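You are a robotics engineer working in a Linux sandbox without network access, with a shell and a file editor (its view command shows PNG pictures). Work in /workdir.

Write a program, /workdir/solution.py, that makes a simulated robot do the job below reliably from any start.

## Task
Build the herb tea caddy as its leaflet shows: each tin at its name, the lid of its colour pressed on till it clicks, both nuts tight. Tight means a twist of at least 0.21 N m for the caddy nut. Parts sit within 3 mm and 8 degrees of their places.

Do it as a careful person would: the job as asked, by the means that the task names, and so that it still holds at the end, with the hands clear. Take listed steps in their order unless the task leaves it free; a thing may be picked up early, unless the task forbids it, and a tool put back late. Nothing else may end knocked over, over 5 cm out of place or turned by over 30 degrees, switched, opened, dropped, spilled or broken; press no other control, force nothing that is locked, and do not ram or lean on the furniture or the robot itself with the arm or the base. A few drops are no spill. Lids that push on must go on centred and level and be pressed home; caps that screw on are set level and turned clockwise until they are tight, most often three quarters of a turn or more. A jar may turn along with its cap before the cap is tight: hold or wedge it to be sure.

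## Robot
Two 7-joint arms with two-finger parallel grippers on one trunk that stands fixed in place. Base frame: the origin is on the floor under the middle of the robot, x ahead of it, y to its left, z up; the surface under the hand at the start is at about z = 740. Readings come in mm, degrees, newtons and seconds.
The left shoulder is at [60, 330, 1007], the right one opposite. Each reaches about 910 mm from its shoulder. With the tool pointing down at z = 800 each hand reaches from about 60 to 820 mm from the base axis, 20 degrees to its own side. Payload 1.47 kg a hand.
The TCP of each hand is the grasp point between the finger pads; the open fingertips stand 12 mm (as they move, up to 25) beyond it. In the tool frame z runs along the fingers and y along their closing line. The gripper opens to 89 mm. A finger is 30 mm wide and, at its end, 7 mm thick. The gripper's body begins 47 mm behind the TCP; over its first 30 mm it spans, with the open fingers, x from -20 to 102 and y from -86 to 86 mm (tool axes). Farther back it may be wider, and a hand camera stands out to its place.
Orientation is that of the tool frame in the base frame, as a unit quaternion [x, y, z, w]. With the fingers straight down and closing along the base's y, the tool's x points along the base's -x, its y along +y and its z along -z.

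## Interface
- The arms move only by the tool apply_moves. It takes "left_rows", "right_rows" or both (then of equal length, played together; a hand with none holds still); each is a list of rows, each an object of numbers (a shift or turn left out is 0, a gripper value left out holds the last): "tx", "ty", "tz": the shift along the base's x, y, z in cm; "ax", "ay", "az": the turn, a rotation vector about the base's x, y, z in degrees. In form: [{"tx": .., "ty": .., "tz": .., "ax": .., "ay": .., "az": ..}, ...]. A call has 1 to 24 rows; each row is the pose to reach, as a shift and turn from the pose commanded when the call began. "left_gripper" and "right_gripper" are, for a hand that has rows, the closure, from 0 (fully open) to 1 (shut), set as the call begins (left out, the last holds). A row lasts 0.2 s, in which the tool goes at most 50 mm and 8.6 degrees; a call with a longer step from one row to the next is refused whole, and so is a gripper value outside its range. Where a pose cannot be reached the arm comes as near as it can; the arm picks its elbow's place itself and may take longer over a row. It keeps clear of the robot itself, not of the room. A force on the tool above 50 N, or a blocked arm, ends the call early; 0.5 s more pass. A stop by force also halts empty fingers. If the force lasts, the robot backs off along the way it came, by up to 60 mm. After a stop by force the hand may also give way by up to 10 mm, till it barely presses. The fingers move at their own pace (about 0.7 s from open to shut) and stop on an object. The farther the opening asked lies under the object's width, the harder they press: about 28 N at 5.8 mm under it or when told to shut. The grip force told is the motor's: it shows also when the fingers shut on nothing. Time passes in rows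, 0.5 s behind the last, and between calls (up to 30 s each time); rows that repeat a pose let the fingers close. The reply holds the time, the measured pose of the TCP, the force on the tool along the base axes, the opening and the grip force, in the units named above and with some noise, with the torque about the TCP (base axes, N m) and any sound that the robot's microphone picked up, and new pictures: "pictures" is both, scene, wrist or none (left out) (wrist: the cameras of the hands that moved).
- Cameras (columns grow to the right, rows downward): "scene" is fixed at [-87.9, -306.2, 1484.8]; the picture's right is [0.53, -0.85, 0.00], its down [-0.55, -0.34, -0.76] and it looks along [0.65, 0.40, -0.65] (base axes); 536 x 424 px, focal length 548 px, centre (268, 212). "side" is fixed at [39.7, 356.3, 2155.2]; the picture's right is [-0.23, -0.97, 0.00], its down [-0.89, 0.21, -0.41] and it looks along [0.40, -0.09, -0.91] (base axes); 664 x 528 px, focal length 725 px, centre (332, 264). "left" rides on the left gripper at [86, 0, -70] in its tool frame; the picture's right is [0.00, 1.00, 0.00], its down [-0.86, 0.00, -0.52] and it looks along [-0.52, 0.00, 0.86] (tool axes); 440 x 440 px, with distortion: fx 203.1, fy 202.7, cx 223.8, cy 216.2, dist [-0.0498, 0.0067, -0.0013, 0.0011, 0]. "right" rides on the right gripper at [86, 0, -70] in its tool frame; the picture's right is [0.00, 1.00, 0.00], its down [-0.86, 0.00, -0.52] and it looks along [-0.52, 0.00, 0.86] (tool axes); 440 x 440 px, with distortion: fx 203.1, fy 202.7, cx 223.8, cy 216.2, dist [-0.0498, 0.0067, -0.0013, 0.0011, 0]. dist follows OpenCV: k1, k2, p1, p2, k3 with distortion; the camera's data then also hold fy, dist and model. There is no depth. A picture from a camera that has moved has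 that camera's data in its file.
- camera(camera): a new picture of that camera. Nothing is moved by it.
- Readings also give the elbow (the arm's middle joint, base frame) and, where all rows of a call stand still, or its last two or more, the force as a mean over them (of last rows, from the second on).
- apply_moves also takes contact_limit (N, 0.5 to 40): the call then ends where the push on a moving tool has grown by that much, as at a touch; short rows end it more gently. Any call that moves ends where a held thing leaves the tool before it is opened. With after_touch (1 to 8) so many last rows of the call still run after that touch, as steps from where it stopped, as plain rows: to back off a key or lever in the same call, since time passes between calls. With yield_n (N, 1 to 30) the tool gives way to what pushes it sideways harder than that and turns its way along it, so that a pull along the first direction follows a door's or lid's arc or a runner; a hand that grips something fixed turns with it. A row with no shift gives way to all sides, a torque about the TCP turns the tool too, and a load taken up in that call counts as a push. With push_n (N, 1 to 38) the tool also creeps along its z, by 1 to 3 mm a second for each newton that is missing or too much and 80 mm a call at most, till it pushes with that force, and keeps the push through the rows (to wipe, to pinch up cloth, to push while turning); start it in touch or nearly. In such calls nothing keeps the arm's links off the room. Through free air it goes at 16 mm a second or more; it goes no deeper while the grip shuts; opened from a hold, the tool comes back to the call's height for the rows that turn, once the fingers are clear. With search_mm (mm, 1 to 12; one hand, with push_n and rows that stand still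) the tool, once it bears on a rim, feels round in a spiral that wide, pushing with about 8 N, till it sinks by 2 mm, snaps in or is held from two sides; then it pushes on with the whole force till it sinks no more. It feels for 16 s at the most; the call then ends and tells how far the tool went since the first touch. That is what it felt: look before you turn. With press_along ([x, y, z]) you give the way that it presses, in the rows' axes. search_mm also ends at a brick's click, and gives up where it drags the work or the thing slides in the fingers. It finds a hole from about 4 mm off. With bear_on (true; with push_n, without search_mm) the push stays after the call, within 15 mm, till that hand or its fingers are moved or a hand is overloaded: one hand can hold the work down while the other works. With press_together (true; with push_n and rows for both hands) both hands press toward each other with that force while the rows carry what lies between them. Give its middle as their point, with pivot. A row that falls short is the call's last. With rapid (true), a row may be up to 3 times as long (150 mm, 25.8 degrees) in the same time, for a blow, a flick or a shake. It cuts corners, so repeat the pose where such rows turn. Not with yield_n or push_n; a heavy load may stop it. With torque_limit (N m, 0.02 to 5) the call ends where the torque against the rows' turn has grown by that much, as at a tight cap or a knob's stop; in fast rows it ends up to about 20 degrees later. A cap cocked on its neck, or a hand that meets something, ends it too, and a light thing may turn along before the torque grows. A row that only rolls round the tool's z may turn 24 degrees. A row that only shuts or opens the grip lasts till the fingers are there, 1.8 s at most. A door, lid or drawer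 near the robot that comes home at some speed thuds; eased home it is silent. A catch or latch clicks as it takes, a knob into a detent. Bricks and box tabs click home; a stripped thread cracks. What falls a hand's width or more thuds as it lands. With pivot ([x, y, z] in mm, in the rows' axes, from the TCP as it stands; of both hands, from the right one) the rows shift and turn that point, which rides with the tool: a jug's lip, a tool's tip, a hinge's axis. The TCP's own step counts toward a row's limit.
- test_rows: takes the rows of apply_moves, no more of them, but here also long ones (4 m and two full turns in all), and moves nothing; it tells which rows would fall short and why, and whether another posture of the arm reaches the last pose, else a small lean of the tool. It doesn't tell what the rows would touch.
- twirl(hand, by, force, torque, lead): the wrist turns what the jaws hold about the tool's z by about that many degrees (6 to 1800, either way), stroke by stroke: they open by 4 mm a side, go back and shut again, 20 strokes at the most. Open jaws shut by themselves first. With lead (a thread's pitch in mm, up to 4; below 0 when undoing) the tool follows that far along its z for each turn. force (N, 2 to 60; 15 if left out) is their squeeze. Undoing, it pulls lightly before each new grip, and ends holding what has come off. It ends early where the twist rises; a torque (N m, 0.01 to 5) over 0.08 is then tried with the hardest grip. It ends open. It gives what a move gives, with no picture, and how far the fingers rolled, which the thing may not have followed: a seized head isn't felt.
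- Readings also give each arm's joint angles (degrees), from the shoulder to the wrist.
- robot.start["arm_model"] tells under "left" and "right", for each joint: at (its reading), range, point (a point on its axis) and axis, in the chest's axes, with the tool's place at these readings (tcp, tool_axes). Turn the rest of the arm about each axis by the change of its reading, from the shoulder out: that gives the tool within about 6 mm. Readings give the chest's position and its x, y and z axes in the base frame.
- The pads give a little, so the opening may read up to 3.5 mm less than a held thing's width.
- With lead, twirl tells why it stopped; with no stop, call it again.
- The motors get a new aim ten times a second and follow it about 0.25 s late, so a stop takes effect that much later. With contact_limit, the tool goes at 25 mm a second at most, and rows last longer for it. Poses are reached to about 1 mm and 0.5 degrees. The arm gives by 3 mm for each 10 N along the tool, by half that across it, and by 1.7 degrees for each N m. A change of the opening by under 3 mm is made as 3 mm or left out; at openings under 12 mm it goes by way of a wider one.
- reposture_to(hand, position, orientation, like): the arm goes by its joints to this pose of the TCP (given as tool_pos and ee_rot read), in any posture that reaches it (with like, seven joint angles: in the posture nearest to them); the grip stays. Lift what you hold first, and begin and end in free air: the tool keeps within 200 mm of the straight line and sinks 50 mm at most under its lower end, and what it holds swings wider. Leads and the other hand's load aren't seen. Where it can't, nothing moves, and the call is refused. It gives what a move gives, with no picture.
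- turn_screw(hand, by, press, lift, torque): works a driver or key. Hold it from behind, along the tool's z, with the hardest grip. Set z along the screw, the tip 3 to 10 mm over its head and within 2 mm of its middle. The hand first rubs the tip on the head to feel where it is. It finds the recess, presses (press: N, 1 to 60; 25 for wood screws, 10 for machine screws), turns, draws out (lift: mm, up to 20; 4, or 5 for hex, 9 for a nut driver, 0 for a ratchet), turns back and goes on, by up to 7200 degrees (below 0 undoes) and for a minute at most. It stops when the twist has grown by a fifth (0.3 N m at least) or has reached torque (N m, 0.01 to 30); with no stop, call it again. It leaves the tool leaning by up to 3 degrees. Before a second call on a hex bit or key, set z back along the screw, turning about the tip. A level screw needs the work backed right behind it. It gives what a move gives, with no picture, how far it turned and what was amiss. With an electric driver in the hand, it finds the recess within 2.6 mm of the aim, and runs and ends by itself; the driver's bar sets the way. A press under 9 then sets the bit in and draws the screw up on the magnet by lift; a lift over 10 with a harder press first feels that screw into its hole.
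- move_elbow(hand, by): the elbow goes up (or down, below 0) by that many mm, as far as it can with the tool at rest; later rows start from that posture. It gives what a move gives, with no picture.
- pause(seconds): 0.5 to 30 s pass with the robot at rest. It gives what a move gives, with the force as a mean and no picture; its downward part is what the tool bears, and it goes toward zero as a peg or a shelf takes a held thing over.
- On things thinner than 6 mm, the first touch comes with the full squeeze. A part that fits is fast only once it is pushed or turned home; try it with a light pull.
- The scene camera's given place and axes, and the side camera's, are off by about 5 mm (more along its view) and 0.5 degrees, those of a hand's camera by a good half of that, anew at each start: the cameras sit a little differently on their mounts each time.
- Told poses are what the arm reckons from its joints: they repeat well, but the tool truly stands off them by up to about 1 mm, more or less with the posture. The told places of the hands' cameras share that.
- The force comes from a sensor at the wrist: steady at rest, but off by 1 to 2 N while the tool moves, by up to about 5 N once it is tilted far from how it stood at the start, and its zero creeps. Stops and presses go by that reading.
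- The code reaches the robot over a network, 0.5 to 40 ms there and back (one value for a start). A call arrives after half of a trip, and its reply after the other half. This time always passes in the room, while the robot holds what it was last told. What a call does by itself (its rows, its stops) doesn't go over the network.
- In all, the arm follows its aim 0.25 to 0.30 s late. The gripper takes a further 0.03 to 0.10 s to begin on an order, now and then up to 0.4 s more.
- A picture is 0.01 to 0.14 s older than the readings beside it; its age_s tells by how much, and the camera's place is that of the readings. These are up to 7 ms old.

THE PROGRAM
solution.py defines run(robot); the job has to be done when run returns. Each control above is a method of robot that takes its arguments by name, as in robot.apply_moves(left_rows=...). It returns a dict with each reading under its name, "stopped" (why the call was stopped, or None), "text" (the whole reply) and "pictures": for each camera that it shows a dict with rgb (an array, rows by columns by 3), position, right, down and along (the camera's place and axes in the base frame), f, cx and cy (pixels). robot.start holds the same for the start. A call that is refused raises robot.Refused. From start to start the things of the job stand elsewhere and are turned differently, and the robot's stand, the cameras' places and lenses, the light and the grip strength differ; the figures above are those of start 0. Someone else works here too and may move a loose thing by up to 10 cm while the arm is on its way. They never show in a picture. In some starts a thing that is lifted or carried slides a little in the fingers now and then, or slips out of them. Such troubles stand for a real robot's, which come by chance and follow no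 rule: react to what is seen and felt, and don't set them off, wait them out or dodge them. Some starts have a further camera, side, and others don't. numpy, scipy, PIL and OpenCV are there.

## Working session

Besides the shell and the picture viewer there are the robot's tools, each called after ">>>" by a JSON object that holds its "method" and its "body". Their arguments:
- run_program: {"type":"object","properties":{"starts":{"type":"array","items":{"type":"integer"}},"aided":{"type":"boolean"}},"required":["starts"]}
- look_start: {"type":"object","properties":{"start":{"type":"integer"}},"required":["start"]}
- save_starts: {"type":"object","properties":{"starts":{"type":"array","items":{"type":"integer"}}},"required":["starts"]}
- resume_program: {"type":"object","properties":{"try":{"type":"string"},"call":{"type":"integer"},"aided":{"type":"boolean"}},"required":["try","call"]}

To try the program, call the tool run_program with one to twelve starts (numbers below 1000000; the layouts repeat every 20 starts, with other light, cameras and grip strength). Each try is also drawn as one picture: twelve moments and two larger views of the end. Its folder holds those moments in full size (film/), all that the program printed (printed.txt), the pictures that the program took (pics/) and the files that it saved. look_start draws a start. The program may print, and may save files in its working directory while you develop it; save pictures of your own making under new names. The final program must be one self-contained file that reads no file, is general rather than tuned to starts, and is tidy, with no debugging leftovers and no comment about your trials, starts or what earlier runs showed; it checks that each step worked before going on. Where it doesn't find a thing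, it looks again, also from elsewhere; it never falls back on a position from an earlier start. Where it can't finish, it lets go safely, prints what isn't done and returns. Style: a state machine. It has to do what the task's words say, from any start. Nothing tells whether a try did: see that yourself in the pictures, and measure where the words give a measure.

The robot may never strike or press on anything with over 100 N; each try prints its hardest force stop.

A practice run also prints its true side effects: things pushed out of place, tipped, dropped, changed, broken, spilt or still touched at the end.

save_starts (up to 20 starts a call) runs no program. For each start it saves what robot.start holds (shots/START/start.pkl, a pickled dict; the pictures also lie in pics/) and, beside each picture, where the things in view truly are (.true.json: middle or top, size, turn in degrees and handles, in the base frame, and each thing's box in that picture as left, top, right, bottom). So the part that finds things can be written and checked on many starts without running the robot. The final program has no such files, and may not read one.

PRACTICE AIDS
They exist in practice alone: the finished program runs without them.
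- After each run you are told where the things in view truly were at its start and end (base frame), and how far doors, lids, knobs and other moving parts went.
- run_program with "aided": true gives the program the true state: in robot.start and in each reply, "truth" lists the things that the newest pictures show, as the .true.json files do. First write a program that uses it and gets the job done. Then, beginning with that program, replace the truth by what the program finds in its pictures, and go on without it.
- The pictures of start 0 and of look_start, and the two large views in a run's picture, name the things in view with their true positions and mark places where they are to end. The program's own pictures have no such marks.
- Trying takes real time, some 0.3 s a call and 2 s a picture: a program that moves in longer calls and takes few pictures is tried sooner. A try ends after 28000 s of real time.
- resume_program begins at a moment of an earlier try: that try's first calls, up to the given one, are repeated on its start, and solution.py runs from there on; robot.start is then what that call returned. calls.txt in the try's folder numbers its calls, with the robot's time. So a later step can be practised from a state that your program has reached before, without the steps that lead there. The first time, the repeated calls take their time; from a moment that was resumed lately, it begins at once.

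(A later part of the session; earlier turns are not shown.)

```bash
cd /workdir; cat src/p4_motion.py
```

```text
# ---------------------------------------------------------------- arms

class Trouble(Exception):
    """A step did not go as planned."""


class Lost(Trouble):
    """The part does not lie as it was thought to."""


class Link:
    """The robot and its newest readings."""

    def __init__(self, robot):
        self.robot, self.reply = robot, robot.start

    def ask(self, control, **arguments):
        try:
            return getattr(self.robot, control)(**arguments)
        except self.robot.Refused as refusal:
            raise Trouble(f"{control} was refused: {refusal}") from None

    def act(self, control, **arguments):
        self.reply = self.ask(control, **arguments)
        return self.reply


class Arm:
    """An arm with its hand and camera.

    held is the part in its fingers, hold that part's pose and width its width there. aim is the commanded
    pose, from which the rows of a move count, and rest the force that the wrist reads in free air.
    """

    WRIST, WRIST_OFFSET, STRETCH = 247.0, 76.0, 644.0
    ROWS = 22
    GIVE = 0.5

    def __init__(self, link, name):
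        self.link, self.name, self.side = link, name, 1 if name == "left" else -1
        self.shoulder = link.reply["chest position"] + np.array([60.0, 330.0 * self.side, 0.0])
        pictures = link.reply["pictures"]
        if name not in pictures:
            pictures = link.ask("camera", camera=name)["pictures"]
        self.camera = Camera(pictures[name], self.pose)
        self.held = self.hold = self.width = None
        self.fell_short = False
        self.aim, self.rest = self.pose, self.reading("force")

    def reading(self, key):
        return np.array(self.link.reply[f"{self.name}_{key}"], float)

    @property
    def pose(self):
        return Pose(self.reading("tool_pos"), Rotation.from_quat(self.reading("ee_rot")).as_matrix())

    @property
    def gap(self):
        return float(self.reading("finger_gap"))

    @property
    def square(self):
        """Whether the held part lies flat between the fingers."""
        return self.held.shape.round or self.gap < self.width + 2

    @property
    def load(self):
        return self.reading("force") - self.rest

    @property
    def cramped(self):
        """Whether the upper arm leans back, the wrist is bent over or a joint that rolls is far from its middle."""
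        angles = self.reading("joint angles")
        return (self.fell_short or angles[1] < -20 or (angles[5] < 0 and self.pose.z[2] < -0.7)
                or (np.abs(angles[[0, 2, 4]]) > (120, 120, 150)).any())

    def look(self):
        picture = self.link.ask("camera", camera=self.name)["pictures"][self.name]
        return View(self.camera, picture["rgb"], self.pose, self.gap)

    def radial(self, point):
        return unit((point - self.shoulder) * LEVEL)

    def leaning(self, point, lean):
        """The direction that leans so far from straight down, away from the shoulder."""
        return self.radial(point) * math.sin(math.radians(lean)) - UP * math.cos(math.radians(lean))

    def posed(self, point, way, twist):
        """The tool at this point with its fingers that way. The wrist's stop lies at twist 0 and 360."""
        return Pose(point, swing(-UP, way) @ downward(heading(point - self.shoulder) + twist))

    def twist(self, pose):
        return (heading(swing(pose.z, -UP) @ -pose.x) - heading(pose.p - self.shoulder)) % 360

    def slack(self, pose):
        """How much farther the arm could stretch at this pose."""
        wrist = pose.p - self.WRIST * pose.z - self.shoulder
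        return self.STRETCH - norm(wrist - self.WRIST_OFFSET * unit(wrist - pose.z * (wrist @ pose.z)))

    def reaches(self, pose):
        return (self.slack(pose) > 0 and abs(self.twist(pose) - 180) < 150
                and norm((pose.p - self.shoulder) * LEVEL) > 230)

    def drawn_in(self, pose):
        """The pose, brought toward the shoulder as far as it takes to reach it."""
        return pose.shifted(self.radial(pose.p) * min(0.0, 1.2 * self.slack(pose)))

    def path(self, start, goal):
        """The poses of a straight move that does not take the wrist across its stop."""
        first, last = self.twist(start), self.twist(goal)
        if abs(first - 180) > 150:
            wrist = 180 + self.side * self.reading("joint angles")[6]
            first = wrist + wrap(first - wrist)
        turn = rotvec(swing(start.z, goal.z))

        def between(share):
            return self.posed(start.p + (goal.p - start.p) * share, rot(turn * share) @ start.z,
                              first + (last - first) * share)

        shares = np.linspace(0, 1, 17)
        rows = np.cumsum([0] + [1e-6 + max(norm(b.p - a.p) / 40, norm(rotvec(b.R @ a.R.T)) / 7)
                                for a, b in itertools.pairwise(map(between, shares))])
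        steps = np.linspace(0, rows[-1], 1 + math.ceil(rows[-1]))
        return [between(share) for share in np.interp(steps[1:], rows, shares)]

    def rows(self, poses):
        steps = [[*(pose.p - self.aim.p) / 10, *rotvec(pose.R @ self.aim.R.T)] for pose in poses]
        return [dict(zip(("tx", "ty", "tz", "ax", "ay", "az"), map(float, step))) for step in steps]

    def play(self, poses, gap=None, free=False, **options):
        """Move through the poses. Tells whether a limit given in the options ended the move.

        A move that ends in free air shows where the aim truly lies and what the wrist reads unloaded.
        """
        if gap is not None:
            options[f"{self.name}_gripper"] = float(np.clip(1 - gap / FULL_GAP, 0, 1))
        for first in range(0, len(poses), self.ROWS):
            way = [self.aim] + poses[first:first + self.ROWS]
            stopped = self.link.act("apply_moves", **{f"{self.name}_rows": self.rows(way[1:])}, **options)["stopped"]
            self.aim, pose = way[-1], self.pose
            if stopped:
                passed = [a.toward(b, k / 8) for a, b in itertools.pairwise(way) for k in range(9)]
                self.aim = pose if "the measured one" in stopped else min(passed, key=pose.apart)
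            elif free:
                self.aim = self.aim.toward(pose, 0.25 if self.aim.apart(pose) < 2 else 1.0)
                self.rest = self.reading("force")
            elif "push_n" in options:
                self.aim = self.aim.at_height(pose.p[2] - self.GIVE * self.load[2])
            if self.held:
                self.held.pose = pose @ self.hold
                if gap is None and self.gap < self.width - 5:
                    raise Trouble(f"the {self.held.name} left the fingers")
            if stopped and ("asked" in stopped or "search_mm" in options):
                return True
            if stopped:
                raise Trouble(stopped)
        return False

    def move(self, goal, gap=None):
        """Go straight to a goal in free air."""
        for _ in range(3):
            self.play(self.path(self.aim, goal) + [goal], gap, free=True)
            if self.pose.apart(goal) < 2:
                return
        if self.pose.apart(goal) > 6:
            self.fell_short = True
            raise Trouble(f"the {self.name} arm fell short")

    def unfold(self):
        """Go from the parking place to a posture in which all joints have room, if there is a way."""
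        ready = self.posed(self.shoulder + [520, 0, 0], -UP, 180)
        with contextlib.suppress(Trouble):
            self.link.act("move_elbow", hand=self.name, by=300)
            self.link.act("reposture_to", hand=self.name, position=ready.p.tolist(), like=[0, 20, 0, 95, 0, 65, 0],
                          orientation=Rotation.from_matrix(ready.R).as_quat().tolist())
        self.aim, self.fell_short = self.pose, False

    def withdraw(self, way, far):
        """Draw the hand that way into free air, gently at first."""
        self.play([self.aim.shifted(way * min(far, d)) for d in (4, 10, 20, 35, 52, far, far)], free=True)

    def feel(self, goal, limit, step=2.5):
        """Go slowly toward the goal. Tells whether a touch ended the move."""
        count = math.ceil(self.aim.apart(goal) / step + 0.01)
        return self.play([self.aim.toward(goal, (k + 1) / count) for k in range(count)], contact_limit=limit)

    def bear_down(self, poses, push, **options):
        """Go through the poses at whatever height keeps up the push."""
        self.play([pose.at_height(self.aim.p[2]) for pose in poses], push_n=push, press_along=[0, 0, -1], **options)

    def grip(self, gap):
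        """Set the opening and wait till the fingers stand still."""
        self.play([self.aim] * 2, gap)
        for _ in range(2):
            if abs(self.gap - gap) < 3.5 or self.reading("finger_force") > 12:
                return
            self.play([self.aim] * 3, gap)

    def wrench(self, torque):
        """Turn what lies between the fingers a little. Tells whether it has withstood the torque."""
        text = self.link.act("twirl", hand=self.name, by=20, force=40, torque=torque)["text"]
        self.aim = self.pose
        return "rose to the torque" in text
```

```bash
cd /workdir; cat src/p5_plan.py
```

```text
# ---------------------------------------------------------------- the parts and the scene

AREA = ((330, -560), (1000, 860))
BACK_AREA = ((680, -330), (1100, 680))
MARGIN = 15.0
APPROACH = 70.0
STROKE = 27.0
MEETING = np.array([560.0, 0.0, 880.0])


@dataclass(frozen=True)
class Handling:
    """How a kind of part is taken and put in. Lengths are in mm, angles in degrees, forces in N."""

    depth: float                    # of the fingertips below its top
    release: float                  # the opening beyond its width when it is let go
    hover: float                    # above its place, for the last look
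    touch: float                    # the push that counts as a touch
    wiggle: tuple                   # shift, turn and push with which it feels its way in
    held: tuple = HELD_FAST         # how far its pose in the fingers may be off
    short: float = 2.8              # how far above its place the hand may stop
    sink: float = 0                 # how far it still has to go down once it has been put in
    spins: tuple = (0, 180)         # the turns in which it fits its place
    leans: tuple = (0, -8, 8)       # of the fingers about their closing line
    rolls: tuple = (0,)             # of the fingers about its length
    offsets: tuple = (0,)           # of the fingers along its length


ANY_SPIN = tuple(range(0, 360, 15))
LONG_DIVIDER = Handling(18, 12, 60, 3, (2.2, 0.6, 2), short=16, rolls=(0, -5, 5), offsets=(0, -57, 57))
CROSS_DIVIDER = Handling(12, 12, 48, 3, (2.2, 0.8, 2), sink=12.5, rolls=(0, -5, 5))
TIN = Handling(19, 5.5, 70, 3, (4.0, 0, 2), HELD_LOOSELY, short=10, spins=ANY_SPIN)
LID = Handling(11, 5, 34, 2.5, (2.5, 0, 1.5), HELD_LOOSELY, spins=ANY_SPIN)
HANDLE = Handling(18, 16, 44, 3, (2.2, 0.5, 2), short=10, rolls=(0, -7, 7, -14, 14, -21, 21), offsets=(0, -15, 15))
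NUT = Handling(10.4, 7, 26, 2.5, (3.0, 0, 6), HELD_LEVEL, short=3.5, sink=6, leans=(0,))
LID_SET, LID_HOME = 7.3, 6.2


class Part(Thing):
    """place is where it belongs and seat where it has been put, both in the box's frame.

    shunned has the poses at which taking it or setting it down has failed. A part that had to be
    searched for after a trouble is disturbed: it may have fallen over.
    """

    def __init__(self, name, shape, handling, place, tin=None):
        super().__init__(name, shape)
        self.handling, self.place, self.tin = handling, place, tin
        self.seat = None
        self.done = self.disturbed = False
        self.troubles = 0
        self.shunned = []


def leaflet_parts():
    """The parts in the order of the leaflet."""
    parts = [Part("long divider", divider_shape(89.5, (-30, 30)), LONG_DIVIDER, Pose((0, 0, -0.5)))]
    parts += [Part(f"{which} cross divider", divider_shape(59.5, ()), CROSS_DIVIDER, Pose((x, 0, -0.5), spin(90)))
              for which, x in (("first", 30), ("second", -30))]
    tins = {colour: Part(f"{colour} tin", tin_shape(colour), TIN, Pose((*cell, 60 - BOX_DEPTH)))
            for colour, cell in CELLS.items()}
    parts += tins.values()
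    parts += [Part(f"{colour} lid", lid_shape(colour), LID, tin.place.shifted(UP * LID_SET), tin)
              for colour, tin in tins.items()]
    parts.append(Part("handle", handle_shape(), HANDLE, Pose((0, 0, FOOT_TOP + 76))))
    parts += [Part(f"{which} nut", nut_shape(), NUT, Pose((x, 0, FOOT_TOP + 14)))
              for which, x in (("first", STUD_X), ("second", -STUD_X))]
    return parts


def around(point, reach):
    """The piece of the table's area round the point."""
    centre = np.clip(point[:2], *AREA)
    return np.clip([centre - reach, centre + reach], *AREA)


class Scene:
    """What is known of the things on the table. hands has the other hand while a part is handed over."""

    def __init__(self):
        self.box = Thing("box", box_shape())
        self.leaflet = Thing("leaflet", leaflet_shape())
        self.mats = [Thing("mat", mat_shape(160, 139)), Thing("mat", mat_shape(158, 128))]
        self.table = Thing("table", Shape([block(2000, 2000, (-400, 0))]), Pose(UP * TABLE))
        self.outline, self.stands, self.hands = None, [], []
        self.parts = leaflet_parts()

    @property
    def next_part(self):
        return next((part for part in self.parts if not part.done), None)

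    def of_kind(self, *kinds):
        return [part for part in self.parts if any(part.handling is kind for kind in kinds)]

    def others(self, thing=None):
        """The things that may hide this one."""
        return [t for t in (self.box, self.leaflet, *self.parts, *self.hands) if t.pose and t is not thing]

    def loose(self, part):
        """The other parts that stand about."""
        return [other for other in self.parts if other.pose and not other.seat and other is not part]

    def obstacles(self, thing=None):
        return self.others(thing) + [t for t in (self.table, *self.mats, *self.stands) if t.pose]

    def floor(self, points):
        """The height of the table or mat under each point, and how far off the next mat's edge is."""
        heights, margins = np.full(points.shape[:-1], TABLE), np.full(points.shape[:-1], math.inf)
        for mat in (mat for mat in self.mats if mat.pose):
            outside = (np.abs(mat.pose.into(points)[..., :2]) - mat.shape.solids[0].half[:2]).max(-1)
            heights[outside < -3] += mat.shape.height
            margins = np.minimum(margins, np.abs(outside))
        return heights, margins

    def settle(self, part):
        """A part that is seen about on the table or a mat rests on it."""
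        skin = part.surface()[0]
        above = (skin[:, 2] - self.floor(skin)[0]).min()
        if -12 < above < 5 and not (part.handling is HANDLE and 30 < part.tilt < 150):
            part.pose = part.pose.shifted(-UP * above)

    def find(self, thing, views, area=AREA, fallen=False, least=FOUND):
        """Search the views for the thing; for a fallen one also in and on the box. Tells whether it is there."""
        others = self.others(thing) + [mat for mat in self.mats if thing in self.mats and mat.pose]
        search = Search(thing, views, others, area, self.outline, fallen)
        floors, found, enough = [(search, 6 if thing.shape.width else 0)], [], SURE
        if fallen:
            floors, enough = floors + [(search, 23), (search, 72)], 1.5 * SURE
            box_area = np.clip(around(self.box.pose.p, 160), *area)
            if np.ptp(box_area, axis=0).min() > 30:
                on_box = Search(thing, views, others, box_area, self.outline, True, True)
                seats = [self.box.pose @ part.place for part in self.of_kind(thing.handling)]
                found = [on_box.tried(seats, SEATED, SHADE)]
                found += [on_box.tried(poses_caught(thing.at(seat)), LOOSE) for seat in seats]
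                floors[2:2] = [(on_box, height) for height in (50, 28, 74, 13)]
        for where, height in floors:
            if all(score < enough for score, _ in found):
                found.append(where.best(TABLE + height, enough))
        if fallen:
            found = [search.bettered(one, poses_scattered, LOOSE) for one in sorted(found, key=first_item)[-4:]]
        best = max(found, key=first_item)
        if best[0] > least:
            thing.pose, thing.views = best[1], list(views)
        return best[0] > least

    def find_near(self, part, views, centre):
        """Search for the part round the centre, and then for those that it may have knocked out of place."""
        area = around(centre, 230)
        moved = {other: other.pose for other in self.loose(part)
                 if norm((other.middle - centre) * LEVEL) < 130 and merit(other, views, self.others(other)) < LIKELY}
        for other in moved:
            other.pose = None
        found = self.find(part, views, area, part.disturbed, LIKELY)
        for other, pose in moved.items():
            other.disturbed |= self.find(other, views, around(pose.p, 120), True, SURE)
            other.pose = other.pose or pose
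        return found

    def try_flipped(self, part, views):
        """Take the part as lying the other way round if that fits the views clearly better."""
        own, trial, others = part.at(part.pose), part.at(part.flipped), self.others(part)
        if part.handling in (LID, NUT) and abs(part.tilt - 90) > 45:
            better = shows_underside(part, views[-1], others) != (part.tilt > 90)
        elif part.shape.slots:
            better = slots_filled(trial, views) < slots_filled(part, views) - 0.1
        else:
            for one in (own, trial):
                fit([one], views, others, RESTING, COARSE)
            shade = SHADE * (part.tilt < 30)
            better = merit(trial, views, others, shade) > 1.15 * merit(own, views, others, shade)
        if better:
            part.pose = trial.pose

    def refit(self, thing, views, slack, starts=(), axes=np.eye(3), enough=SURE, least=FOUND):
        """Fit the thing anew, from other starts too till the merit is enough. Tells whether the last view shows it.

        A fit that strays far counts only if it is clearly better than the pose that was known.
        """
        others, best = self.others(thing), (0.0, thing.pose)

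        def rated(pose):
            return merit(thing.at(pose), views[-1:], others, SHADE), pose

        for start in (thing.pose, *starts):
            trial = thing.at(start)
            fit([trial], views, others, slack, COARSE, axes)
            best = max(best, rated(trial.pose), key=first_item)
            if best[0] > enough:
                break
        if norm(best[1].p - thing.pose.p) > 3 and rated(thing.pose)[0] > 0.9 * best[0]:
            best = rated(thing.pose)
        if best[0] > least:
            thing.pose = best[1]
        return best[0] > least

    def stand_box(self):
        """The box stands level on the table."""
        self.box.pose = Pose(self.box.pose.p, spin(heading(self.box.pose.x))).at_height(TABLE + BOX_HEIGHT)
        return self.box.pose

    def track_box(self, views):
        """Follow the box, with all that sits in it. Tells whether it is about where it was."""
        pose = self.stand_box()
        starts = [pose.shifted(spin(a)[:, 0] * 6) for a in range(0, 360, 90)]
        starts += [pose.turned(spin(3 * s)) for s in SIGNS]
        seen = self.refit(self.box, views, SLIDING, starts)
        self.carry_along()
        return seen

    def carry_along(self):
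        for part in self.parts:
            if part.seat:
                part.pose = self.box.pose @ part.seat

    def target(self, part):
        """Where the hand has to put the part. A lid goes onto its tin as that stands."""
        if part.tin:
            return self.box.pose @ Pose(part.tin.seat.p).at_height(part.place.p[2])
        return self.box.pose @ part.place.shifted(UP * part.handling.sink)

    def placing(self, part, hold, target):
        """The tool's pose with the part on the target, or a little over it if the fingertips come down first."""
        tool = target @ hold.inverse()
        short = self.floor(target.p[None])[0][0] + 1 - hand(tool, part.shape.width).bottom
        return tool.shifted(UP * np.clip(short, 0, 7))

    def rooms(self, movers, obstacles, most):
        return np.array([min(mover.clearance(thing, most) for mover in movers) for thing in obstacles])

    def crowding(self, movers, part):
        """A cost that grows as the movers come near things other than the part."""
        rooms = self.rooms(movers, self.obstacles(part), 8.0)
        if rooms.min() < -1:
            return math.inf
        return float(((8 - rooms) ** 2).sum() / 4 + 40 * np.maximum(0, 1.5 - rooms).sum())

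    def route(self, arm, goal, gap):
        """The poses of the lowest way to the goal that keeps the hand and its load clear."""
        start, obstacles = arm.aim, self.obstacles(arm.held)

        def movers(tool):
            return [hand(tool, gap)] + ([arm.held.at(tool @ arm.hold)] if arm.held else [])

        def room(tool):
            return self.rooms(movers(tool), obstacles, MARGIN).min()

        def raised(tool, level):
            return arm.drawn_in(tool.shifted(UP * max(0, level - min(m.bottom for m in movers(tool)))))

        ends = [(tool, room(tool)) for tool in (start, goal)]
        for height in (105, 150, 210, 290):
            stops = [start, raised(start, TABLE + height), raised(goal, TABLE + height), goal]
            poses = [pose for a, b in itertools.pairwise(stops) if a.apart(b) > 1 for pose in arm.path(a, b) + [b]]
            halves = [Pose((a.p + b.p) / 2, b.R) for a, b in itertools.pairwise(poses) if norm(a.p - b.p) > 20]
            if all(room(tool) > min(MARGIN, *(at + 0.15 * tool.apart(end) for end, at in ends)) - 1.5
                   for tool in poses + halves):
                return poses
        raise Trouble("there is no clear way")


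# ---------------------------------------------------------------- planning grips and moves

class Grip(Pose):
    """The tool's pose in a part's frame, and the width that the fingers find there."""

    def __init__(self, pose, width):
        super().__init__(pose.p, pose.R)
        self.width = width


@dataclass
class Plan:
    """How to move a part. With a spot it is only brought there, to be taken anew."""

    arm: Arm
    grip: Grip
    gap: float      # the opening on the way to the part
    cost: float
    spot: Pose = None


def centred(part, hold, square=True):
    """The part's pose in the tool's frame once the fingers have shut on it, square or corner to corner."""
    body = part.shape.solids[0].pose.p
    if square and abs(hold.z[1]) < 0.6:
        z = unit(hold.z * [1, 0, 1])
        y = np.array([0, 1 if part.shape.round or hold.y[1] > 0 else -1, 0])
        hold = Pose(hold.p, np.array([cross(y, z), y, z]).T)
    elif square and not part.shape.slots:
        hold = hold.turned(swing(hold.z, hold.z * [0, 1, 0]), hold.out(body))
    return hold.shifted(-hold.out(body) * [0, 1, 0])


def grip_at(width, depth, beyond, lean, offset=0.0, roll=0.0):
    """The grip with the fingertips so far beyond a point at that depth."""
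    axes = rot((roll, 0, 0)) @ rot((0, lean, 0)) @ downward(0)
    return Grip(Pose(np.array([offset, 0, -depth]) + axes[:, 2] * (beyond - tip_length(width)), axes), width)


def top_grip(part, lean, offset=0.0, roll=0.0):
    beyond = 6 - 15 * abs(math.tan(math.radians(lean)))
    return grip_at(part.shape.width, part.handling.depth - 6, beyond, lean, offset, roll)


def standing_grips(part):
    """Grips with which the part can be stood on the table, with their costs."""
    width = part.shape.width
    if part.handling is TIN:
        return [(lean ** 2 / 100 + extra, grip_at(width, depth, 8, lean))
                for lean in range(-56, 57, 8) for depth, extra in ((28, 0), (15, 8))]
    grips = [(lean ** 2 / 30, top_grip(part, lean)) for lean in range(-16, 17, 8)]
    return grips + [(20, grip_at(width, 2, 1.2, s * 45)) for s in SIGNS if part.shape.round and part.tilt > 30]
< truncated lines 315-329 >
...eans = part.shape, (0, -8, 8)
    if not shape.round:
        length, thickness, depth = shape.solids[0].half
        slope = math.radians(part.tilt - 90)
        beyond = thickness * math.cos(slope) + depth * abs(math.sin(slope)) - 1.5
        rolls, offsets = (0,) if shape.slots else part.handling.rolls, np.linspace(12 - length, length - 12, 15)
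        return [(3 * abs(lean) + 4 * abs(roll) + abs(abs(offset) - 50) / 3,
                 grip_at(2 * depth, depth, beyond - abs(lean) / 4 - abs(roll) / 3, lean, offset, s * part.tilt + roll))
                for lean, roll, s, offset in itertools.product(leans, rolls, SIGNS, offsets)]
    width, beyond = (16, 4) if part.handling is NUT else (shape.width, part.handling.depth)
    grips = [(abs(lean), grip_at(width, shape.height, beyond - abs(lean) / 4, 180 + lean)) for lean in leans]
    if part.handling is TIN:
        grips += [(abs(lean), grip_at(width, 46, 10 - max(0, lean - 8) / 8, s * (90 + lean)))
                  for s in SIGNS for lean in range(-8, 49, 8)]
    if part.handling is LID:
        grips += [(40 - 2 * inward, grip_at(shape.height, shape.height / 2, inward - width / 2, 0, roll=s * 90))
                  for s in SIGNS for inward in (7, 12)]
    return grips


def all_round(part, grip):
    return [Grip(Pose(R=spin(yaw)) @ grip, grip.width) for yaw in (ANY_SPIN if part.shape.round else (0, 180))]


def lowest_tip(tool):
    """The point of the shut fingers' ends that meets a level surface first."""
    across = np.clip(-tool.R[2, :2] * 10, -1, 1) * (15, 7)
    return tool.out((*across, tip_length(0)))


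def strain(arm, tool):
    """A cost that grows toward the ends of the arm's reach and of the wrist's twist."""
    if not all(arm.reaches(tool.shifted(way * APPROACH)) for way in (0, UP, -tool.z)):
        return math.inf
    return (abs(arm.twist(tool) - 180) / 75) ** 3 + max(0, 12 - arm.slack(tool)) / 2


class Planner:
    def __init__(self, scene, worker, helper):
        self.scene, self.worker, self.helper = scene, worker, helper

    def plan(self, part):
        """Put the part in directly, stand it elsewhere first, hand it to the other arm or lay it down nearer."""
        if self.worker.held or self.helper.held:
            taker = self.helper if self.worker.held else self.worker
            return self.best_grip(part, [(cost, taker, grip) for cost, grip in self.taking_grips(part)])
        return (self.direct(part) or self.relay(part, standing_grips(part)) or self.hand_over(part)
                or self.relay(part, end_grips(part)))

    def blocker(self, part, plan):
        """A loose part that can be taken, and that leaves the fingers too little room at the next part."""
        if part is not self.scene.next_part or self.worker.held or self.helper.held:
            return None
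        needs, least = (hand(part.pose @ plan.grip, plan.gap), 2.5) if plan else (part, 30.0)
        loose = self.scene.loose(part)
        rooms = self.scene.rooms([needs], loose, least)
        return next((loose[k] for k in np.argsort(rooms) if rooms[k] < least and self.plan(loose[k])), None)

    @staticmethod
    def slant(part, grip):
        """A cost that grows as the fingers point away from straight down."""
        return angle(part.pose.R @ grip.z, -UP) ** 2 / 100

    @staticmethod
    def taking_grips(part):
        return [(abs(offset), grip) for offset in ((0,) if part.shape.round else range(-48, 49, 12))
                for grip in all_round(part, top_grip(part, 0, offset))]

    def best_grip(self, part, choices):
        """The cheapest of these (cost, arm, grip) that finds room at the part."""
        rated = []
        for cost, arm, grip in choices:
            tool = part.pose @ grip
            cost += strain(arm, tool) + 25 * sum(tool.apart(tried) < 25 for tried in part.shunned)
            rated += [(cost + extra, arm, grip, grip.width + more) for more, extra in ((20, 0), (12, 6), (7, 16))]
        best, least = None, math.inf
        for cost, arm, grip, gap in sorted(rated, key=first_item):
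            if cost >= least:
                break
            tool = part.pose @ grip
            hands = [hand(tool, grip.width)] + [hand(tool.shifted(-tool.z * back), gap) for back in (0, 30)]
            cost += self.scene.crowding(hands, part)
            if cost < least:
                best, least = Plan(arm, grip, gap, cost), cost
        return best

    def meeting(self, giver, part):
        """The pose in which the giver's hand best holds out the part for the other to take it by its top."""
        taker, own = self.helper if giver is self.worker else self.worker, giver.hold.inverse()
        rated = []
        for cost, grip in self.taking_grips(part):
            room = hand(grip, grip.width + 12).clearance(hand(own, giver.width), 8.0)
            facing = swing(own.z - grip.z, [0, -giver.side, 0])
            for turn, rise in itertools.product(range(0, 360, 15), (0, 40, 80, 120)) if room > -1 else ():
                pose = Pose(MEETING + UP * rise, rot((0, turn, 0)) @ facing)
                giving, taking = pose @ own, pose @ grip
                upward = (giving.z + taking.z) @ [-0.5, 0, 1] - (giving.x + taking.x)[2] / 4
                effort = strain(giver, giving) + strain(taker, taking) + 10 * upward + rise / 10
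                rated.append((cost - room + effort, pose, grip))
        for cost, pose, grip in sorted(rated, key=first_item):
            movers = [part.at(pose), hand(pose @ own, FULL_GAP), hand(pose @ grip, FULL_GAP)]
            if cost < math.inf and self.scene.rooms(movers, self.scene.obstacles(part), 40.0).min() > 30:
                return pose @ own
        raise Trouble("it cannot be handed over")

    def setting(self, arm, part, hold, target):
        """The cheapest way to set the held part on the target: its cost and the turn of the part."""
        upright, best = self.scene.placing(part, hold, target), (math.inf, None)
        drop = (upright @ hold).p[2] - target.p[2]
        gap = FULL_GAP if by_ends(part, hold) else part.shape.width + part.handling.release
        for turn in part.handling.spins:
            tool = upright.turned(spin(turn), part.at(target).middle)
            swings = [tool.turned(spin(s * STROKE)) for s in SIGNS] if part.handling is NUT else []
            cost = 20 * drop + max(strain(arm, pose) for pose in [tool, *swings])
            cost += norm(tool.z * LEVEL) * angle(tool.z * LEVEL, arm.radial(tool.p)) / 10
            if cost < best[0]:
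                cost += self.scene.crowding([hand(tool, gap)], part)
                best = min(best, (cost, turn), key=first_item)
        return best

    def direct(self, part):
        """A grip with which the working arm can put the part into the box."""
        way, choices = part.handling, []
        if part.tilt > 30 or part is not self.scene.next_part:
            return None
        for lean, offset in itertools.product(way.leans, way.offsets):
            hold = top_grip(part, lean, offset).inverse()
            cost = self.setting(self.worker, part, hold, self.scene.target(part))[0]
            cost += abs(lean) + abs(offset)
            choices += [(cost + 1.5 * abs(roll), self.worker, grip) for roll in way.rolls
                        for grip in all_round(part, top_grip(part, lean, offset, roll))]
        return self.best_grip(part, choices)

    def hand_over(self, part):
        """A grip with which an arm can hold the part out to the other one."""
        return self.best_grip(part, [
            (cost + extra + self.slant(part, turned), arm, turned) for cost, grip in low_grips(part)
            for turned in all_round(part, grip) for arm, extra in ((self.helper, 0), (self.worker, 40))
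            if self.slant(part, turned) < 25])

    def relay(self, part, grips):
        """One of the grips, and a spot where either arm sets the part down for the working arm to take it."""
        plans = [self.best_grip(part, [(cost + self.slant(part, turned), arm, turned)
                                       for turned in all_round(part, grip) if self.slant(part, turned) < 40])
                 for cost, grip in grips for arm in (self.worker, self.helper)]
        best, least = None, math.inf
        for plan in sorted(filter(None, plans), key=lambda plan: plan.cost)[:10]:
            if plan.cost + 5 < least:
                cost, plan.spot = self.spot(plan.arm, part, centred(part, plan.grip.inverse()))
                if plan.cost + cost < least:
                    best, least = plan, plan.cost + cost
        return best

    def free_ground(self, part):
        """Places and turns between the mats' outer edges, and the room round the part if it stands level there."""
        scene, cell = self.scene, 10
        length, radius = part.shape.skin.max(0)[:2]
        bounds = np.vstack([t.surface()[1] for t in (scene.box, *scene.mats) if t.pose])
        low, high = bounds.min(0)[:2] + radius, bounds.max(0)[:2] - radius
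        places = np.stack(np.meshgrid(*map(np.arange, low, high, (cell, cell)), [0.0]), -1)[:, :, 0]
        places[..., 2], margins = scene.floor(places)
        rooms = [t.distance(places + UP * z) for t in scene.others(part) + scene.stands for z in (8, 40)]
        rooms = (np.min(rooms, axis=0) - radius) * (margins > radius + 10)
        found, reach = [], round((length - radius) / cell)
        for yaw in range(0, 180, 30) if reach else (0,):
            spine, end = np.zeros([2 * reach + 1] * 2, np.uint8), np.round(spin(yaw)[:2, 0] * reach).astype(int)
            cv2.line(spine, (reach - end).tolist(), (reach + end).tolist(), 1)
            along = cv2.erode(rooms, spine, borderValue=0)
            found.append(np.dstack([places, np.full(rooms.shape, yaw), along]).reshape(-1, 5))
        found = np.vstack(found)
        return found[:, :3], found[:, 3], found[:, 4]

    def spot(self, arm, part, hold):
        """The cost and the pose of the best spot for this arm to set the part on."""
        lie, axes = Pose(UP * part.shape.height), downward(0) @ hold.R
        if by_ends(part, hold):
            lie = Pose((UP * part.shape.width + axes[:, 2] * part.shape.height) / 2, axes)
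        places, yaws, rooms = self.free_ground(part)
        far, near = (np.linalg.norm((places - a.shoulder) * LEVEL, axis=1) for a in (self.worker, arm))
        costs = np.maximum(0, far - 650) + np.maximum(0, near - 650) / 4 + 1.5 * np.maximum(0, 45 - rooms)
        costs += np.maximum(0, places[:, 0].min() + 80 - places[:, 0]) / 4
        costs += sum(50 * (np.linalg.norm((places - tried.p) * LEVEL, axis=1) < 60) for tried in part.shunned)
        costs[(rooms < 8) | (far > 700)] = math.inf
        best = (math.inf, None)
        for _ in range(12):
            k = np.argmin(costs + 0.02 * np.linalg.norm(places - part.pose.p, axis=1))
            if costs[k] + 3 >= best[0]:
                break
            pose = Pose(places[k], spin(yaws[k])) @ lie
            cost, turn = self.setting(arm, part, hold, pose)
            if costs[k] + cost < best[0]:
                best = (costs[k] + cost, pose.turned(spin(turn), part.at(pose).middle))
            costs[np.linalg.norm(places - places[k], axis=1) < 30] = math.inf
        return best

    def roomier_shifts(self, part):
        """The shifts along the table that bring the part into more room, the best first."""
        scene, skin = self.scene, part.surface()[0]
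        things, rated = scene.others(part) + scene.stands, []
        least = scene.rooms([part], things, 3.0) - 2
        for a, far in itertools.product(range(0, 360, 15), (25, 45, 70, 100)):
            shift = spin(a)[:, 0] * far
            way = [part.at(part.pose.shifted(shift * share)) for share in np.linspace(1, 0, far // 10, False)]
            inward = cv2.pointPolygonTest(np.float32(scene.outline), way[0].middle[:2].tolist(), True)
            if inward > 25 and (scene.rooms(way, things, 3.0) > least).all():
                room = np.min([thing.distance(skin + shift) for thing in things], axis=0).clip(max=45)
                floor, outward = scene.floor(skin + shift)[0], norm((way[0].middle - self.worker.shoulder) * LEVEL)
                cost = far / 10 + max(0, 70 - inward) / 3 + max(0, outward - 650) / 5 + 2 * floor.std()
                rated.append((cost + max(0, floor.max() - part.bottom) / 2 - room.mean() - room.min() / 2, shift))
        return [shift for _, shift in sorted(rated, key=first_item)]

    def drag(self, part):
        """An arm, its pose with the shut fingertips on top of the part, and the shift by which it drags the part."""
        skin, things = part.surface()[0], self.scene.others(part) + self.scene.stands
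        twists = sorted(range(60, 301, 20), key=lambda twist: abs(twist - 180))
        for shift, aside, lean, arm in itertools.product(self.roomier_shifts(part), (0, 1, -1), (0, 15, 30, 45),
                                                         (self.worker, self.helper)):
            point = part.middle + aside * (unit(shift) * 10 if part.shape.round else part.pose.x * 45)
            point[2] = skin[np.linalg.norm((skin - point) * LEVEL, axis=1) < 14, 2].max(initial=0)
            for tool in (arm.posed(point, arm.leaning(point, lean), twist) for twist in twists):
                tool = tool.shifted(point - lowest_tip(tool))
                stops = [tool.shifted(shift * share) for share in (0, 0.5, 1)]
                if (all(strain(arm, stop) < math.inf for stop in stops)
                        and all(norm(stops[-1].p - tried.p) > 25 for tried in part.shunned)
                        and self.scene.rooms([hand(stop, 0) for stop in stops], things, 3.0).min() > 2):
                    return arm, tool, shift
        return None

    def box_in_reach(self, box):
        points = box.out([(s * STUD_X, 0, 45) for s in SIGNS] + [(*cell, 45) for cell in CELLS.values()])
        return all(self.worker.slack(Pose(p + UP * APPROACH, downward(0))) > 3 for p in points)

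    def box_shift(self):
        """The least move of the box that brings all its places within the working arm's reach."""
        scene = self.scene
        box, inward = scene.box.pose, -self.worker.radial(scene.box.pose.p)
        loose = [t for t in scene.obstacles(scene.box) if t is not scene.table and not getattr(t, "seat", None)]
        least = min(4.0, scene.rooms([scene.box], loose, 4.0).min()) - 0.5
        moves = itertools.product(range(10, 150, 5), range(-60, 61, 20), (0, -8, 8, -16, 16))
        for far, side, turn in sorted(moves, key=lambda m: m[0] + abs(m[1]) / 20 + abs(m[2])):
            shift = spin(side) @ inward
            way = [box.turned(spin(turn * s)).shifted(shift * far * s) for s in (0.25, 0.5, 0.75, 1)]
            if (self.box_in_reach(way[-1].shifted(-inward * 5))
                    and scene.rooms([scene.box.at(pose) for pose in way], loose, 4.0).min() > least):
                return way[-1]
        raise Trouble("the box is out of reach and has no room to be moved")
```

```bash
cd /workdir; sed -n 1,340p src/p6_job.py
```

```text
# ---------------------------------------------------------------- the job

# Where the cameras stand for a look over the table, as the left arm takes them; mirrored for the right.
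LOOKOUTS = {"left": ((500, 570, 1080), (660, 580, 1110), (540, 420, 1100), (640, 280, 1130),
                     (480, 230, 1080), (560, 80, 1110)),
            "right": ((470, -10, 1080), (660, -30, 1130), (560, -140, 1080), (680, -230, 1110),
                      (470, -280, 1080))}
MOST_TROUBLES = 8
HARDEST_PRESS = 45.0
TIGHT = 0.3
MOST_STROKES = 60


def axis_offset(yielded, middle):
    """Where a nut's axis lies from the tool's middle pose, given how the hand has yielded after a stroke."""
    before, after = (middle.turned(spin(s * STROKE)).x[:2] for s in (1, -1))
    offset = np.linalg.solve(np.eye(2) - np.outer(after, before), yielded[:2])
    return np.append(offset, 0) / max(1.0, norm(offset) / 2)


class Job:
    """The state machine. Each state does one step, checks it and returns the next state."""

    def __init__(self, robot):
        self.link = Link(robot)
        self.left, self.right = Arm(self.link, "left"), Arm(self.link, "right")
        self.scene = Scene()
        self.planner = Planner(self.scene, self.left, self.right)
        self.arm, self.part, self.plan = self.left, self.scene.parts[0], None
        self.turn, self.middle = 0, None
        self.surveyed = self.inspected = self.lost = False
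        self.last_seen = None
        self.visits = collections.Counter()

    def run(self, state):
        while state:
            self.visits[self.part, state.__name__] += 1
            try:
                if state == self.pick and self.visits[self.part, "pick"] > MOST_TROUBLES + 3:
                    raise Trouble("it has been taken up too often")
                state = state()
            except Trouble as trouble:
                print(f"{self.part.name}: {trouble}")
                self.part.troubles += 1
                self.lost = isinstance(trouble, Lost)
                if self.part.troubles > MOST_TROUBLES + 2:
                    break
                state = self.recover if self.part.troubles <= MOST_TROUBLES else self.give_up
        missing = [part.name for part in self.scene.parts if not part.done]
        print("Not done: " + ", ".join(missing) if missing else "The caddy is built.")

    # ------------------------------------------------------------ moves and looks that states share

    @property
    def other(self):
        return self.right if self.arm is self.left else self.left

    def go(self, goal, gap=None):
        """Go to the goal by a clear way."""
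        arm = self.arm
        arm.play(self.scene.route(arm, goal, max(arm.gap, gap or 0)), gap, free=True)
        if arm.pose.apart(goal) > 3:
            arm.move(goal)

    def park(self):
        self.go(self.arm.posed(np.array([300.0, 520.0 * self.arm.side, 1060.0]), -UP, 180))

    def travel(self, goal, gap=None):
        """Go to the goal in a posture that is fit for work there."""
        if self.arm.cramped:
            self.park()
            self.arm.unfold()
        self.go(goal, gap)

    def use(self, arm):
        """Go on with this arm. The other one is parked, unless it holds out a part."""
        if arm is not self.arm:
            other = self.arm
            if not other.held:
                self.scene.hands = [hand(arm.pose, arm.gap)] if arm.held else []
                self.park()
            self.scene.hands = [hand(other.pose, other.gap)] if other.held else []
            self.arm = arm

    def look_at(self, point, height, twist, back=0):
        """A view from about that height, with the tool pointing at the point or standing so far back from it."""
        arm = self.arm
        for lean in range(0, 41, 8):
            way = arm.leaning(point, lean)
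            tool = arm.posed(point - way * height, way, twist) @ Pose((back, 0, 0))
            if arm.slack(tool) > 0:
                break
        self.travel(arm.drawn_in(tool), None if arm.held else FULL_GAP)
        return arm.look()

    def look_over_table(self, shift=(0, 0, 0)):
        views = {}
        for arm in (self.right, self.left):
            self.use(arm)
            self.park()
            for lens in np.add(LOOKOUTS[arm.name], shift):
                tool = arm.posed(lens, arm.leaning(lens, 31), 180)
                self.go(arm.drawn_in(tool.shifted(-tool.R @ arm.camera.mount.p)), FULL_GAP)
                views.setdefault(arm, []).append(arm.look())
            if not self.surveyed:
                arm.camera.take_balance([view.rgb for view in views[arm]])
        return views[self.right] + views[self.left]

    def follow_box(self, view):
        """Keep track of the box. Tells whether it was still about where it had been."""
        scene = self.scene
        if scene.track_box([view]):
            return True
        print("The box is not where it was.")
        centre = scene.box.pose.p
        seats = [part for part in scene.parts if part.seat]
        for height in (230, 300):
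            views = [self.look_at(centre, height, twist) for twist in (80, 180, 280)]
            for part in seats:
                part.pose = None
            found = scene.find(scene.box, views, around(centre, 300))
            scene.carry_along()
            if found and scene.track_box(views):
                return False
        raise Trouble("the box is not to be seen")

    def off_centre(self, part):
        """Whether it is worth while to slide this tin or lid toward the middle of its cell."""
        return norm((part.seat.p - part.place.p) * LEVEL) > 1.7 and self.visits[part, "centre"] < 3

    def goal(self):
        """The tool's pose with the held part in its place."""
        target = self.plan.spot or self.scene.target(self.part).turned(spin(self.turn))
        return self.scene.placing(self.part, self.arm.hold, target)

    def sight(self, view):
        """Correct the loose part's pose by a new view. Tells whether it is there, as far as that view can show."""
        part, scene = self.part, self.scene
        if len(visible_marks(part, view, scene.others(part))) < 10:
            return True
        if self.other.held:
            rolls = () if part.shape.round else (-6, 6, -12, 12)
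            starts = [part.pose.turned(rot(part.pose.x * roll), part.middle) for roll in rolls]
            return scene.refit(part, [view], HELD_OUT, starts, enough=0.6)
        if len(part.views) > 2:
            may_lean = part.disturbed or part.handling in (TIN, LID) and part.tilt < 45
            scene.refit(part, part.views + [view], LOOSE if may_lean else RESTING)
        scene.settle(part)
        before = part.pose
        starts = [before.shifted(spin(a)[:, 0] * 7) for a in range(0, 360, 60)]
        if not scene.refit(part, [view], SLIDING, starts, least=FOUND if part.shape.round else LIKELY):
            return False
        part.views = part.views + [view] if part.views and norm(part.pose.p - before.p) < 3 else []
        return True

    def let_go(self, gap, back):
        arm = self.arm
        arm.held = None
        arm.grip(gap)
        arm.withdraw(-arm.pose.z, back)

    def back_off(self):
        """Open the fingers if they press, and draw the hand up clear of all things."""
        arm = self.arm
        if arm.reading("finger_force") > 12:
            arm.grip(min(FULL_GAP, arm.gap + 8))
        back = APPROACH if self.scene.hands else max(0, TABLE + 120 - hand(arm.pose, arm.gap).bottom)
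        arm.move(arm.drawn_in(arm.aim.shifted(-arm.pose.z * back)))

    def take_seat(self):
        part = self.part
        seat = self.scene.box.pose.inverse() @ part.pose
        part.seat = Pose(seat.p, spin(heading(seat.x))).at_height(part.place.p[2])
        self.scene.carry_along()

    def fingertips_over(self, top):
        """Bring the shut fingers over this point. Gives the tool's pose with their tips on it."""
        arm = self.arm
        tool = Pose(top + UP * tip_length(0), downward(heading(-arm.pose.x)))
        arm.move(tool.shifted(UP * 25), 0)
        arm.grip(0)
        return tool

    def straddle(self):
        """Bring the open fingers round a round part that sits in the box. Gives the tool's pose."""
        arm, part = self.arm, self.part
        grip = top_grip(part, 0)
        turn = self.planner.setting(arm, part, grip.inverse(), part.pose)[1]
        if turn is None:
            raise Trouble("there is no room for the fingers")
        self.travel((part.pose.turned(spin(turn)) @ grip).shifted(UP * 40), part.shape.width + part.handling.release)
        if not self.follow_box(arm.look()):
            raise Trouble("the box has been moved")
        tool = part.pose.turned(spin(turn)) @ grip
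        arm.move(tool.shifted(UP * 30))
        if arm.feel(tool, 4, 4):
            raise Trouble("the fingers met something on the way down")
        return tool

    def feel_round(self, goal):
        """Bear down on the edge that has caught the part, and go round in a spiral. Tells whether it sank."""
        arm, (reach, turn, push) = self.arm, self.part.handling.wiggle
        sunk = arm.pose.p[2] - 2.5
        arm.bear_down([goal] * 2, push)
        if self.part.handling is NUT:
            if arm.pose.p[2] > sunk:
                arm.bear_down([arm.aim] * 2, 8, search_mm=reach)
            return arm.pose.p[2] < sunk
        for steps in np.arange(1, 43).reshape(-1, 7):
            if arm.pose.p[2] > sunk:
                arm.bear_down([goal.turned(spin(turn * (k / 42) ** 0.5 * math.sin(0.6 * k)))
                               .shifted(spin(52 * k)[:, 0] * reach * (k / 42) ** 0.7) for k in steps], push)
        return arm.pose.p[2] < sunk + 1

    # ------------------------------------------------------------ states

    def survey(self):
        """Find all things, and find out how the cameras sit on the hands."""
        scene = self.scene
        views = self.look_over_table((0, 15 * self.part.troubles, 10 * self.part.troubles))
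        scene.outline = Mosaic(views, [], (AREA[0], np.maximum(AREA[1], BACK_AREA[1])), 3.0).table_outline()
        if scene.outline is None or not scene.find(scene.box, views):
            raise Trouble("the box is not to be seen")
        scene.find(scene.leaflet, views, BACK_AREA)
        close = [self.look_at(scene.box.pose.p, 125, twist) for twist in (180, 290, 60)]
        own = [view for view in views if view.camera is self.left.camera] + close
        scene.stand_box()
        calibrate(self.left.camera, [scene.box], own, SLIDING)
        lids = [lid for lid in scene.of_kind(LID) if scene.find(lid, views)]
        calibrate(self.right.camera, [scene.box] + lids, views + close, LOOSE)
        scene.track_box(own)
        scene.find(scene.leaflet, views, BACK_AREA)
        for lid in lids:
            lid.pose = None
        for thing in scene.of_kind(LID) + scene.of_kind(TIN, HANDLE, LONG_DIVIDER, CROSS_DIVIDER, NUT) + scene.mats:
            scene.find(thing, views + close)
        scene.stands = [Thing("stands", stands_shape(part.shape.solids[0].half[0]), part.pose)
                        for part in scene.of_kind(LONG_DIVIDER, CROSS_DIVIDER) if part.pose]
        self.surveyed = True
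        return self.choose

    def choose(self):
        """Take up the leaflet's next part."""
        if not self.scene.next_part:
            return self.finish
        self.part = self.scene.next_part
        if not self.planner.box_in_reach(self.scene.box.pose):
            return self.fetch_box
        if self.part.handling is HANDLE and not self.inspected:
            return self.inspect
        if self.part.handling is NUT and self.part.seat:
            return self.regain
        return self.locate if self.part.pose else self.search

    def fetch_box(self):
        """Slide the box within reach by its nearer lug."""
        self.use(self.left)
        scene, arm = self.scene, self.arm
        grips = [Pose((s * 121, 0, tip_length(35) - 12), downward(yaw)) for s in SIGNS for yaw in (0, 180)]
        goal = self.planner.box_shift()
        grip = min(grips, key=lambda g: strain(arm, scene.box.pose @ g) + strain(arm, goal @ g))
        self.travel((scene.box.pose @ grip).shifted(UP * APPROACH), 60)
        if self.follow_box(arm.look()):
            tool = scene.box.pose @ grip
            if arm.feel(tool, 4, 4):
                raise Trouble("the fingers met something at the box")
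            arm.grip(0)
            if abs(arm.gap - 35) > 5:
                raise Trouble("the fingers missed the box")
            arm.feel(goal @ grip, 25, 4)
            scene.box.pose = scene.box.pose.turned(spin(heading(arm.pose.x) - heading(tool.x)), tool.p)
            scene.box.pose = scene.box.pose.shifted((arm.pose.p - tool.p) * LEVEL)
            scene.carry_along()
            arm.grip(60)
            arm.withdraw(UP, APPROACH)
            self.follow_box(self.look_at(scene.box.pose.p, 125, arm.twist(arm.pose)))
        if not self.planner.box_in_reach(scene.box.pose):
            raise Trouble("the box is still out of reach")
        return self.choose

    def search(self):
        """Look for the part round where it last was, then all over the table. If it is far off, look again there."""
        scene, part = self.scene, self.part
        centre = self.last_seen = part.middle * LEVEL + UP * (TABLE + 20) if part.pose else self.last_seen
        part.pose, part.seat, part.disturbed, views = None, None, part.troubles > 0, []
        if centre is not None:
            self.use(min((self.left, self.right), key=lambda arm: norm(centre - arm.shoulder)))
            views = [self.look_at(centre, 200, twist, 50) for twist in (70, 180, 290)]
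            scene.track_box(views)
            scene.find_near(part, views, centre)
        if not part.pose:
            self.last_seen = None
            views += self.look_over_table((0, -20 * part.troubles, 10 * part.troubles))
            if not scene.find(part, views, AREA, part.disturbed):
                raise Trouble("it is not to be seen")
        far = centre is None or norm((part.middle - centre) * LEVEL) > 130
        return self.search if far and self.visits[part, "search"] <= 2 * part.troubles else self.locate

    def locate(self):
        """Look at the part from close by and settle how to take it."""
        part = self.part
        for _ in range(3):
            plan = self.plan = self.planner.plan(part)
            if self.visits[part, "make_room"] < 5 and self.planner.blocker(part, plan):
                return self.make_room
            drags = self.visits[part, "drag"]
            stuck = not plan or part.tilt > 30 and len(part.shunned) > 1 + 3 * drags
            if stuck and drags < 5 and not (self.left.held or self.right.held) and self.planner.drag(part):
                return self.drag
            if not plan:
                raise Lost("there is no way to take it")
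            self.use(plan.arm)
            before, doubtful = part.pose, part.disturbed or part.tilt > 45
            tool = before @ plan.grip
            if part.tilt > 4 and len(part.views) > 2:
                twist = 180 + wrap(self.arm.twist(tool) - 90, 200)
                part.views = part.views + [self.look_at(part.middle, 120, twist)]
            self.travel(tool.shifted(-tool.z * APPROACH), plan.gap)
            view = self.arm.look()
            if not self.sight(view):
                raise Lost("it is not where it was")
            if doubtful and not self.other.held and (part.shape.round or part.tilt > 45):
                self.scene.try_flipped(part, part.views[-2:] or [view])
            if part.pose.apart(before) < 5 and self.arm.reaches(part.pose @ plan.grip):
                return self.pick
        raise Lost("it does not show clearly")

    def make_room(self):
        """Turn to the loose part that stands in the way of the fingers, to set it aside."""
        self.part = self.planner.blocker(self.part, self.plan)
        return self.locate

    def drag(self):
        """Draw a part that the fingers cannot take into more room, with their shut tips on its top."""
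        part, before = self.part, self.part.middle
        arm, tool, shift = self.planner.drag(part)
        self.use(arm)
        self.travel(tool.shifted(-tool.z * APPROACH), FULL_GAP)
```

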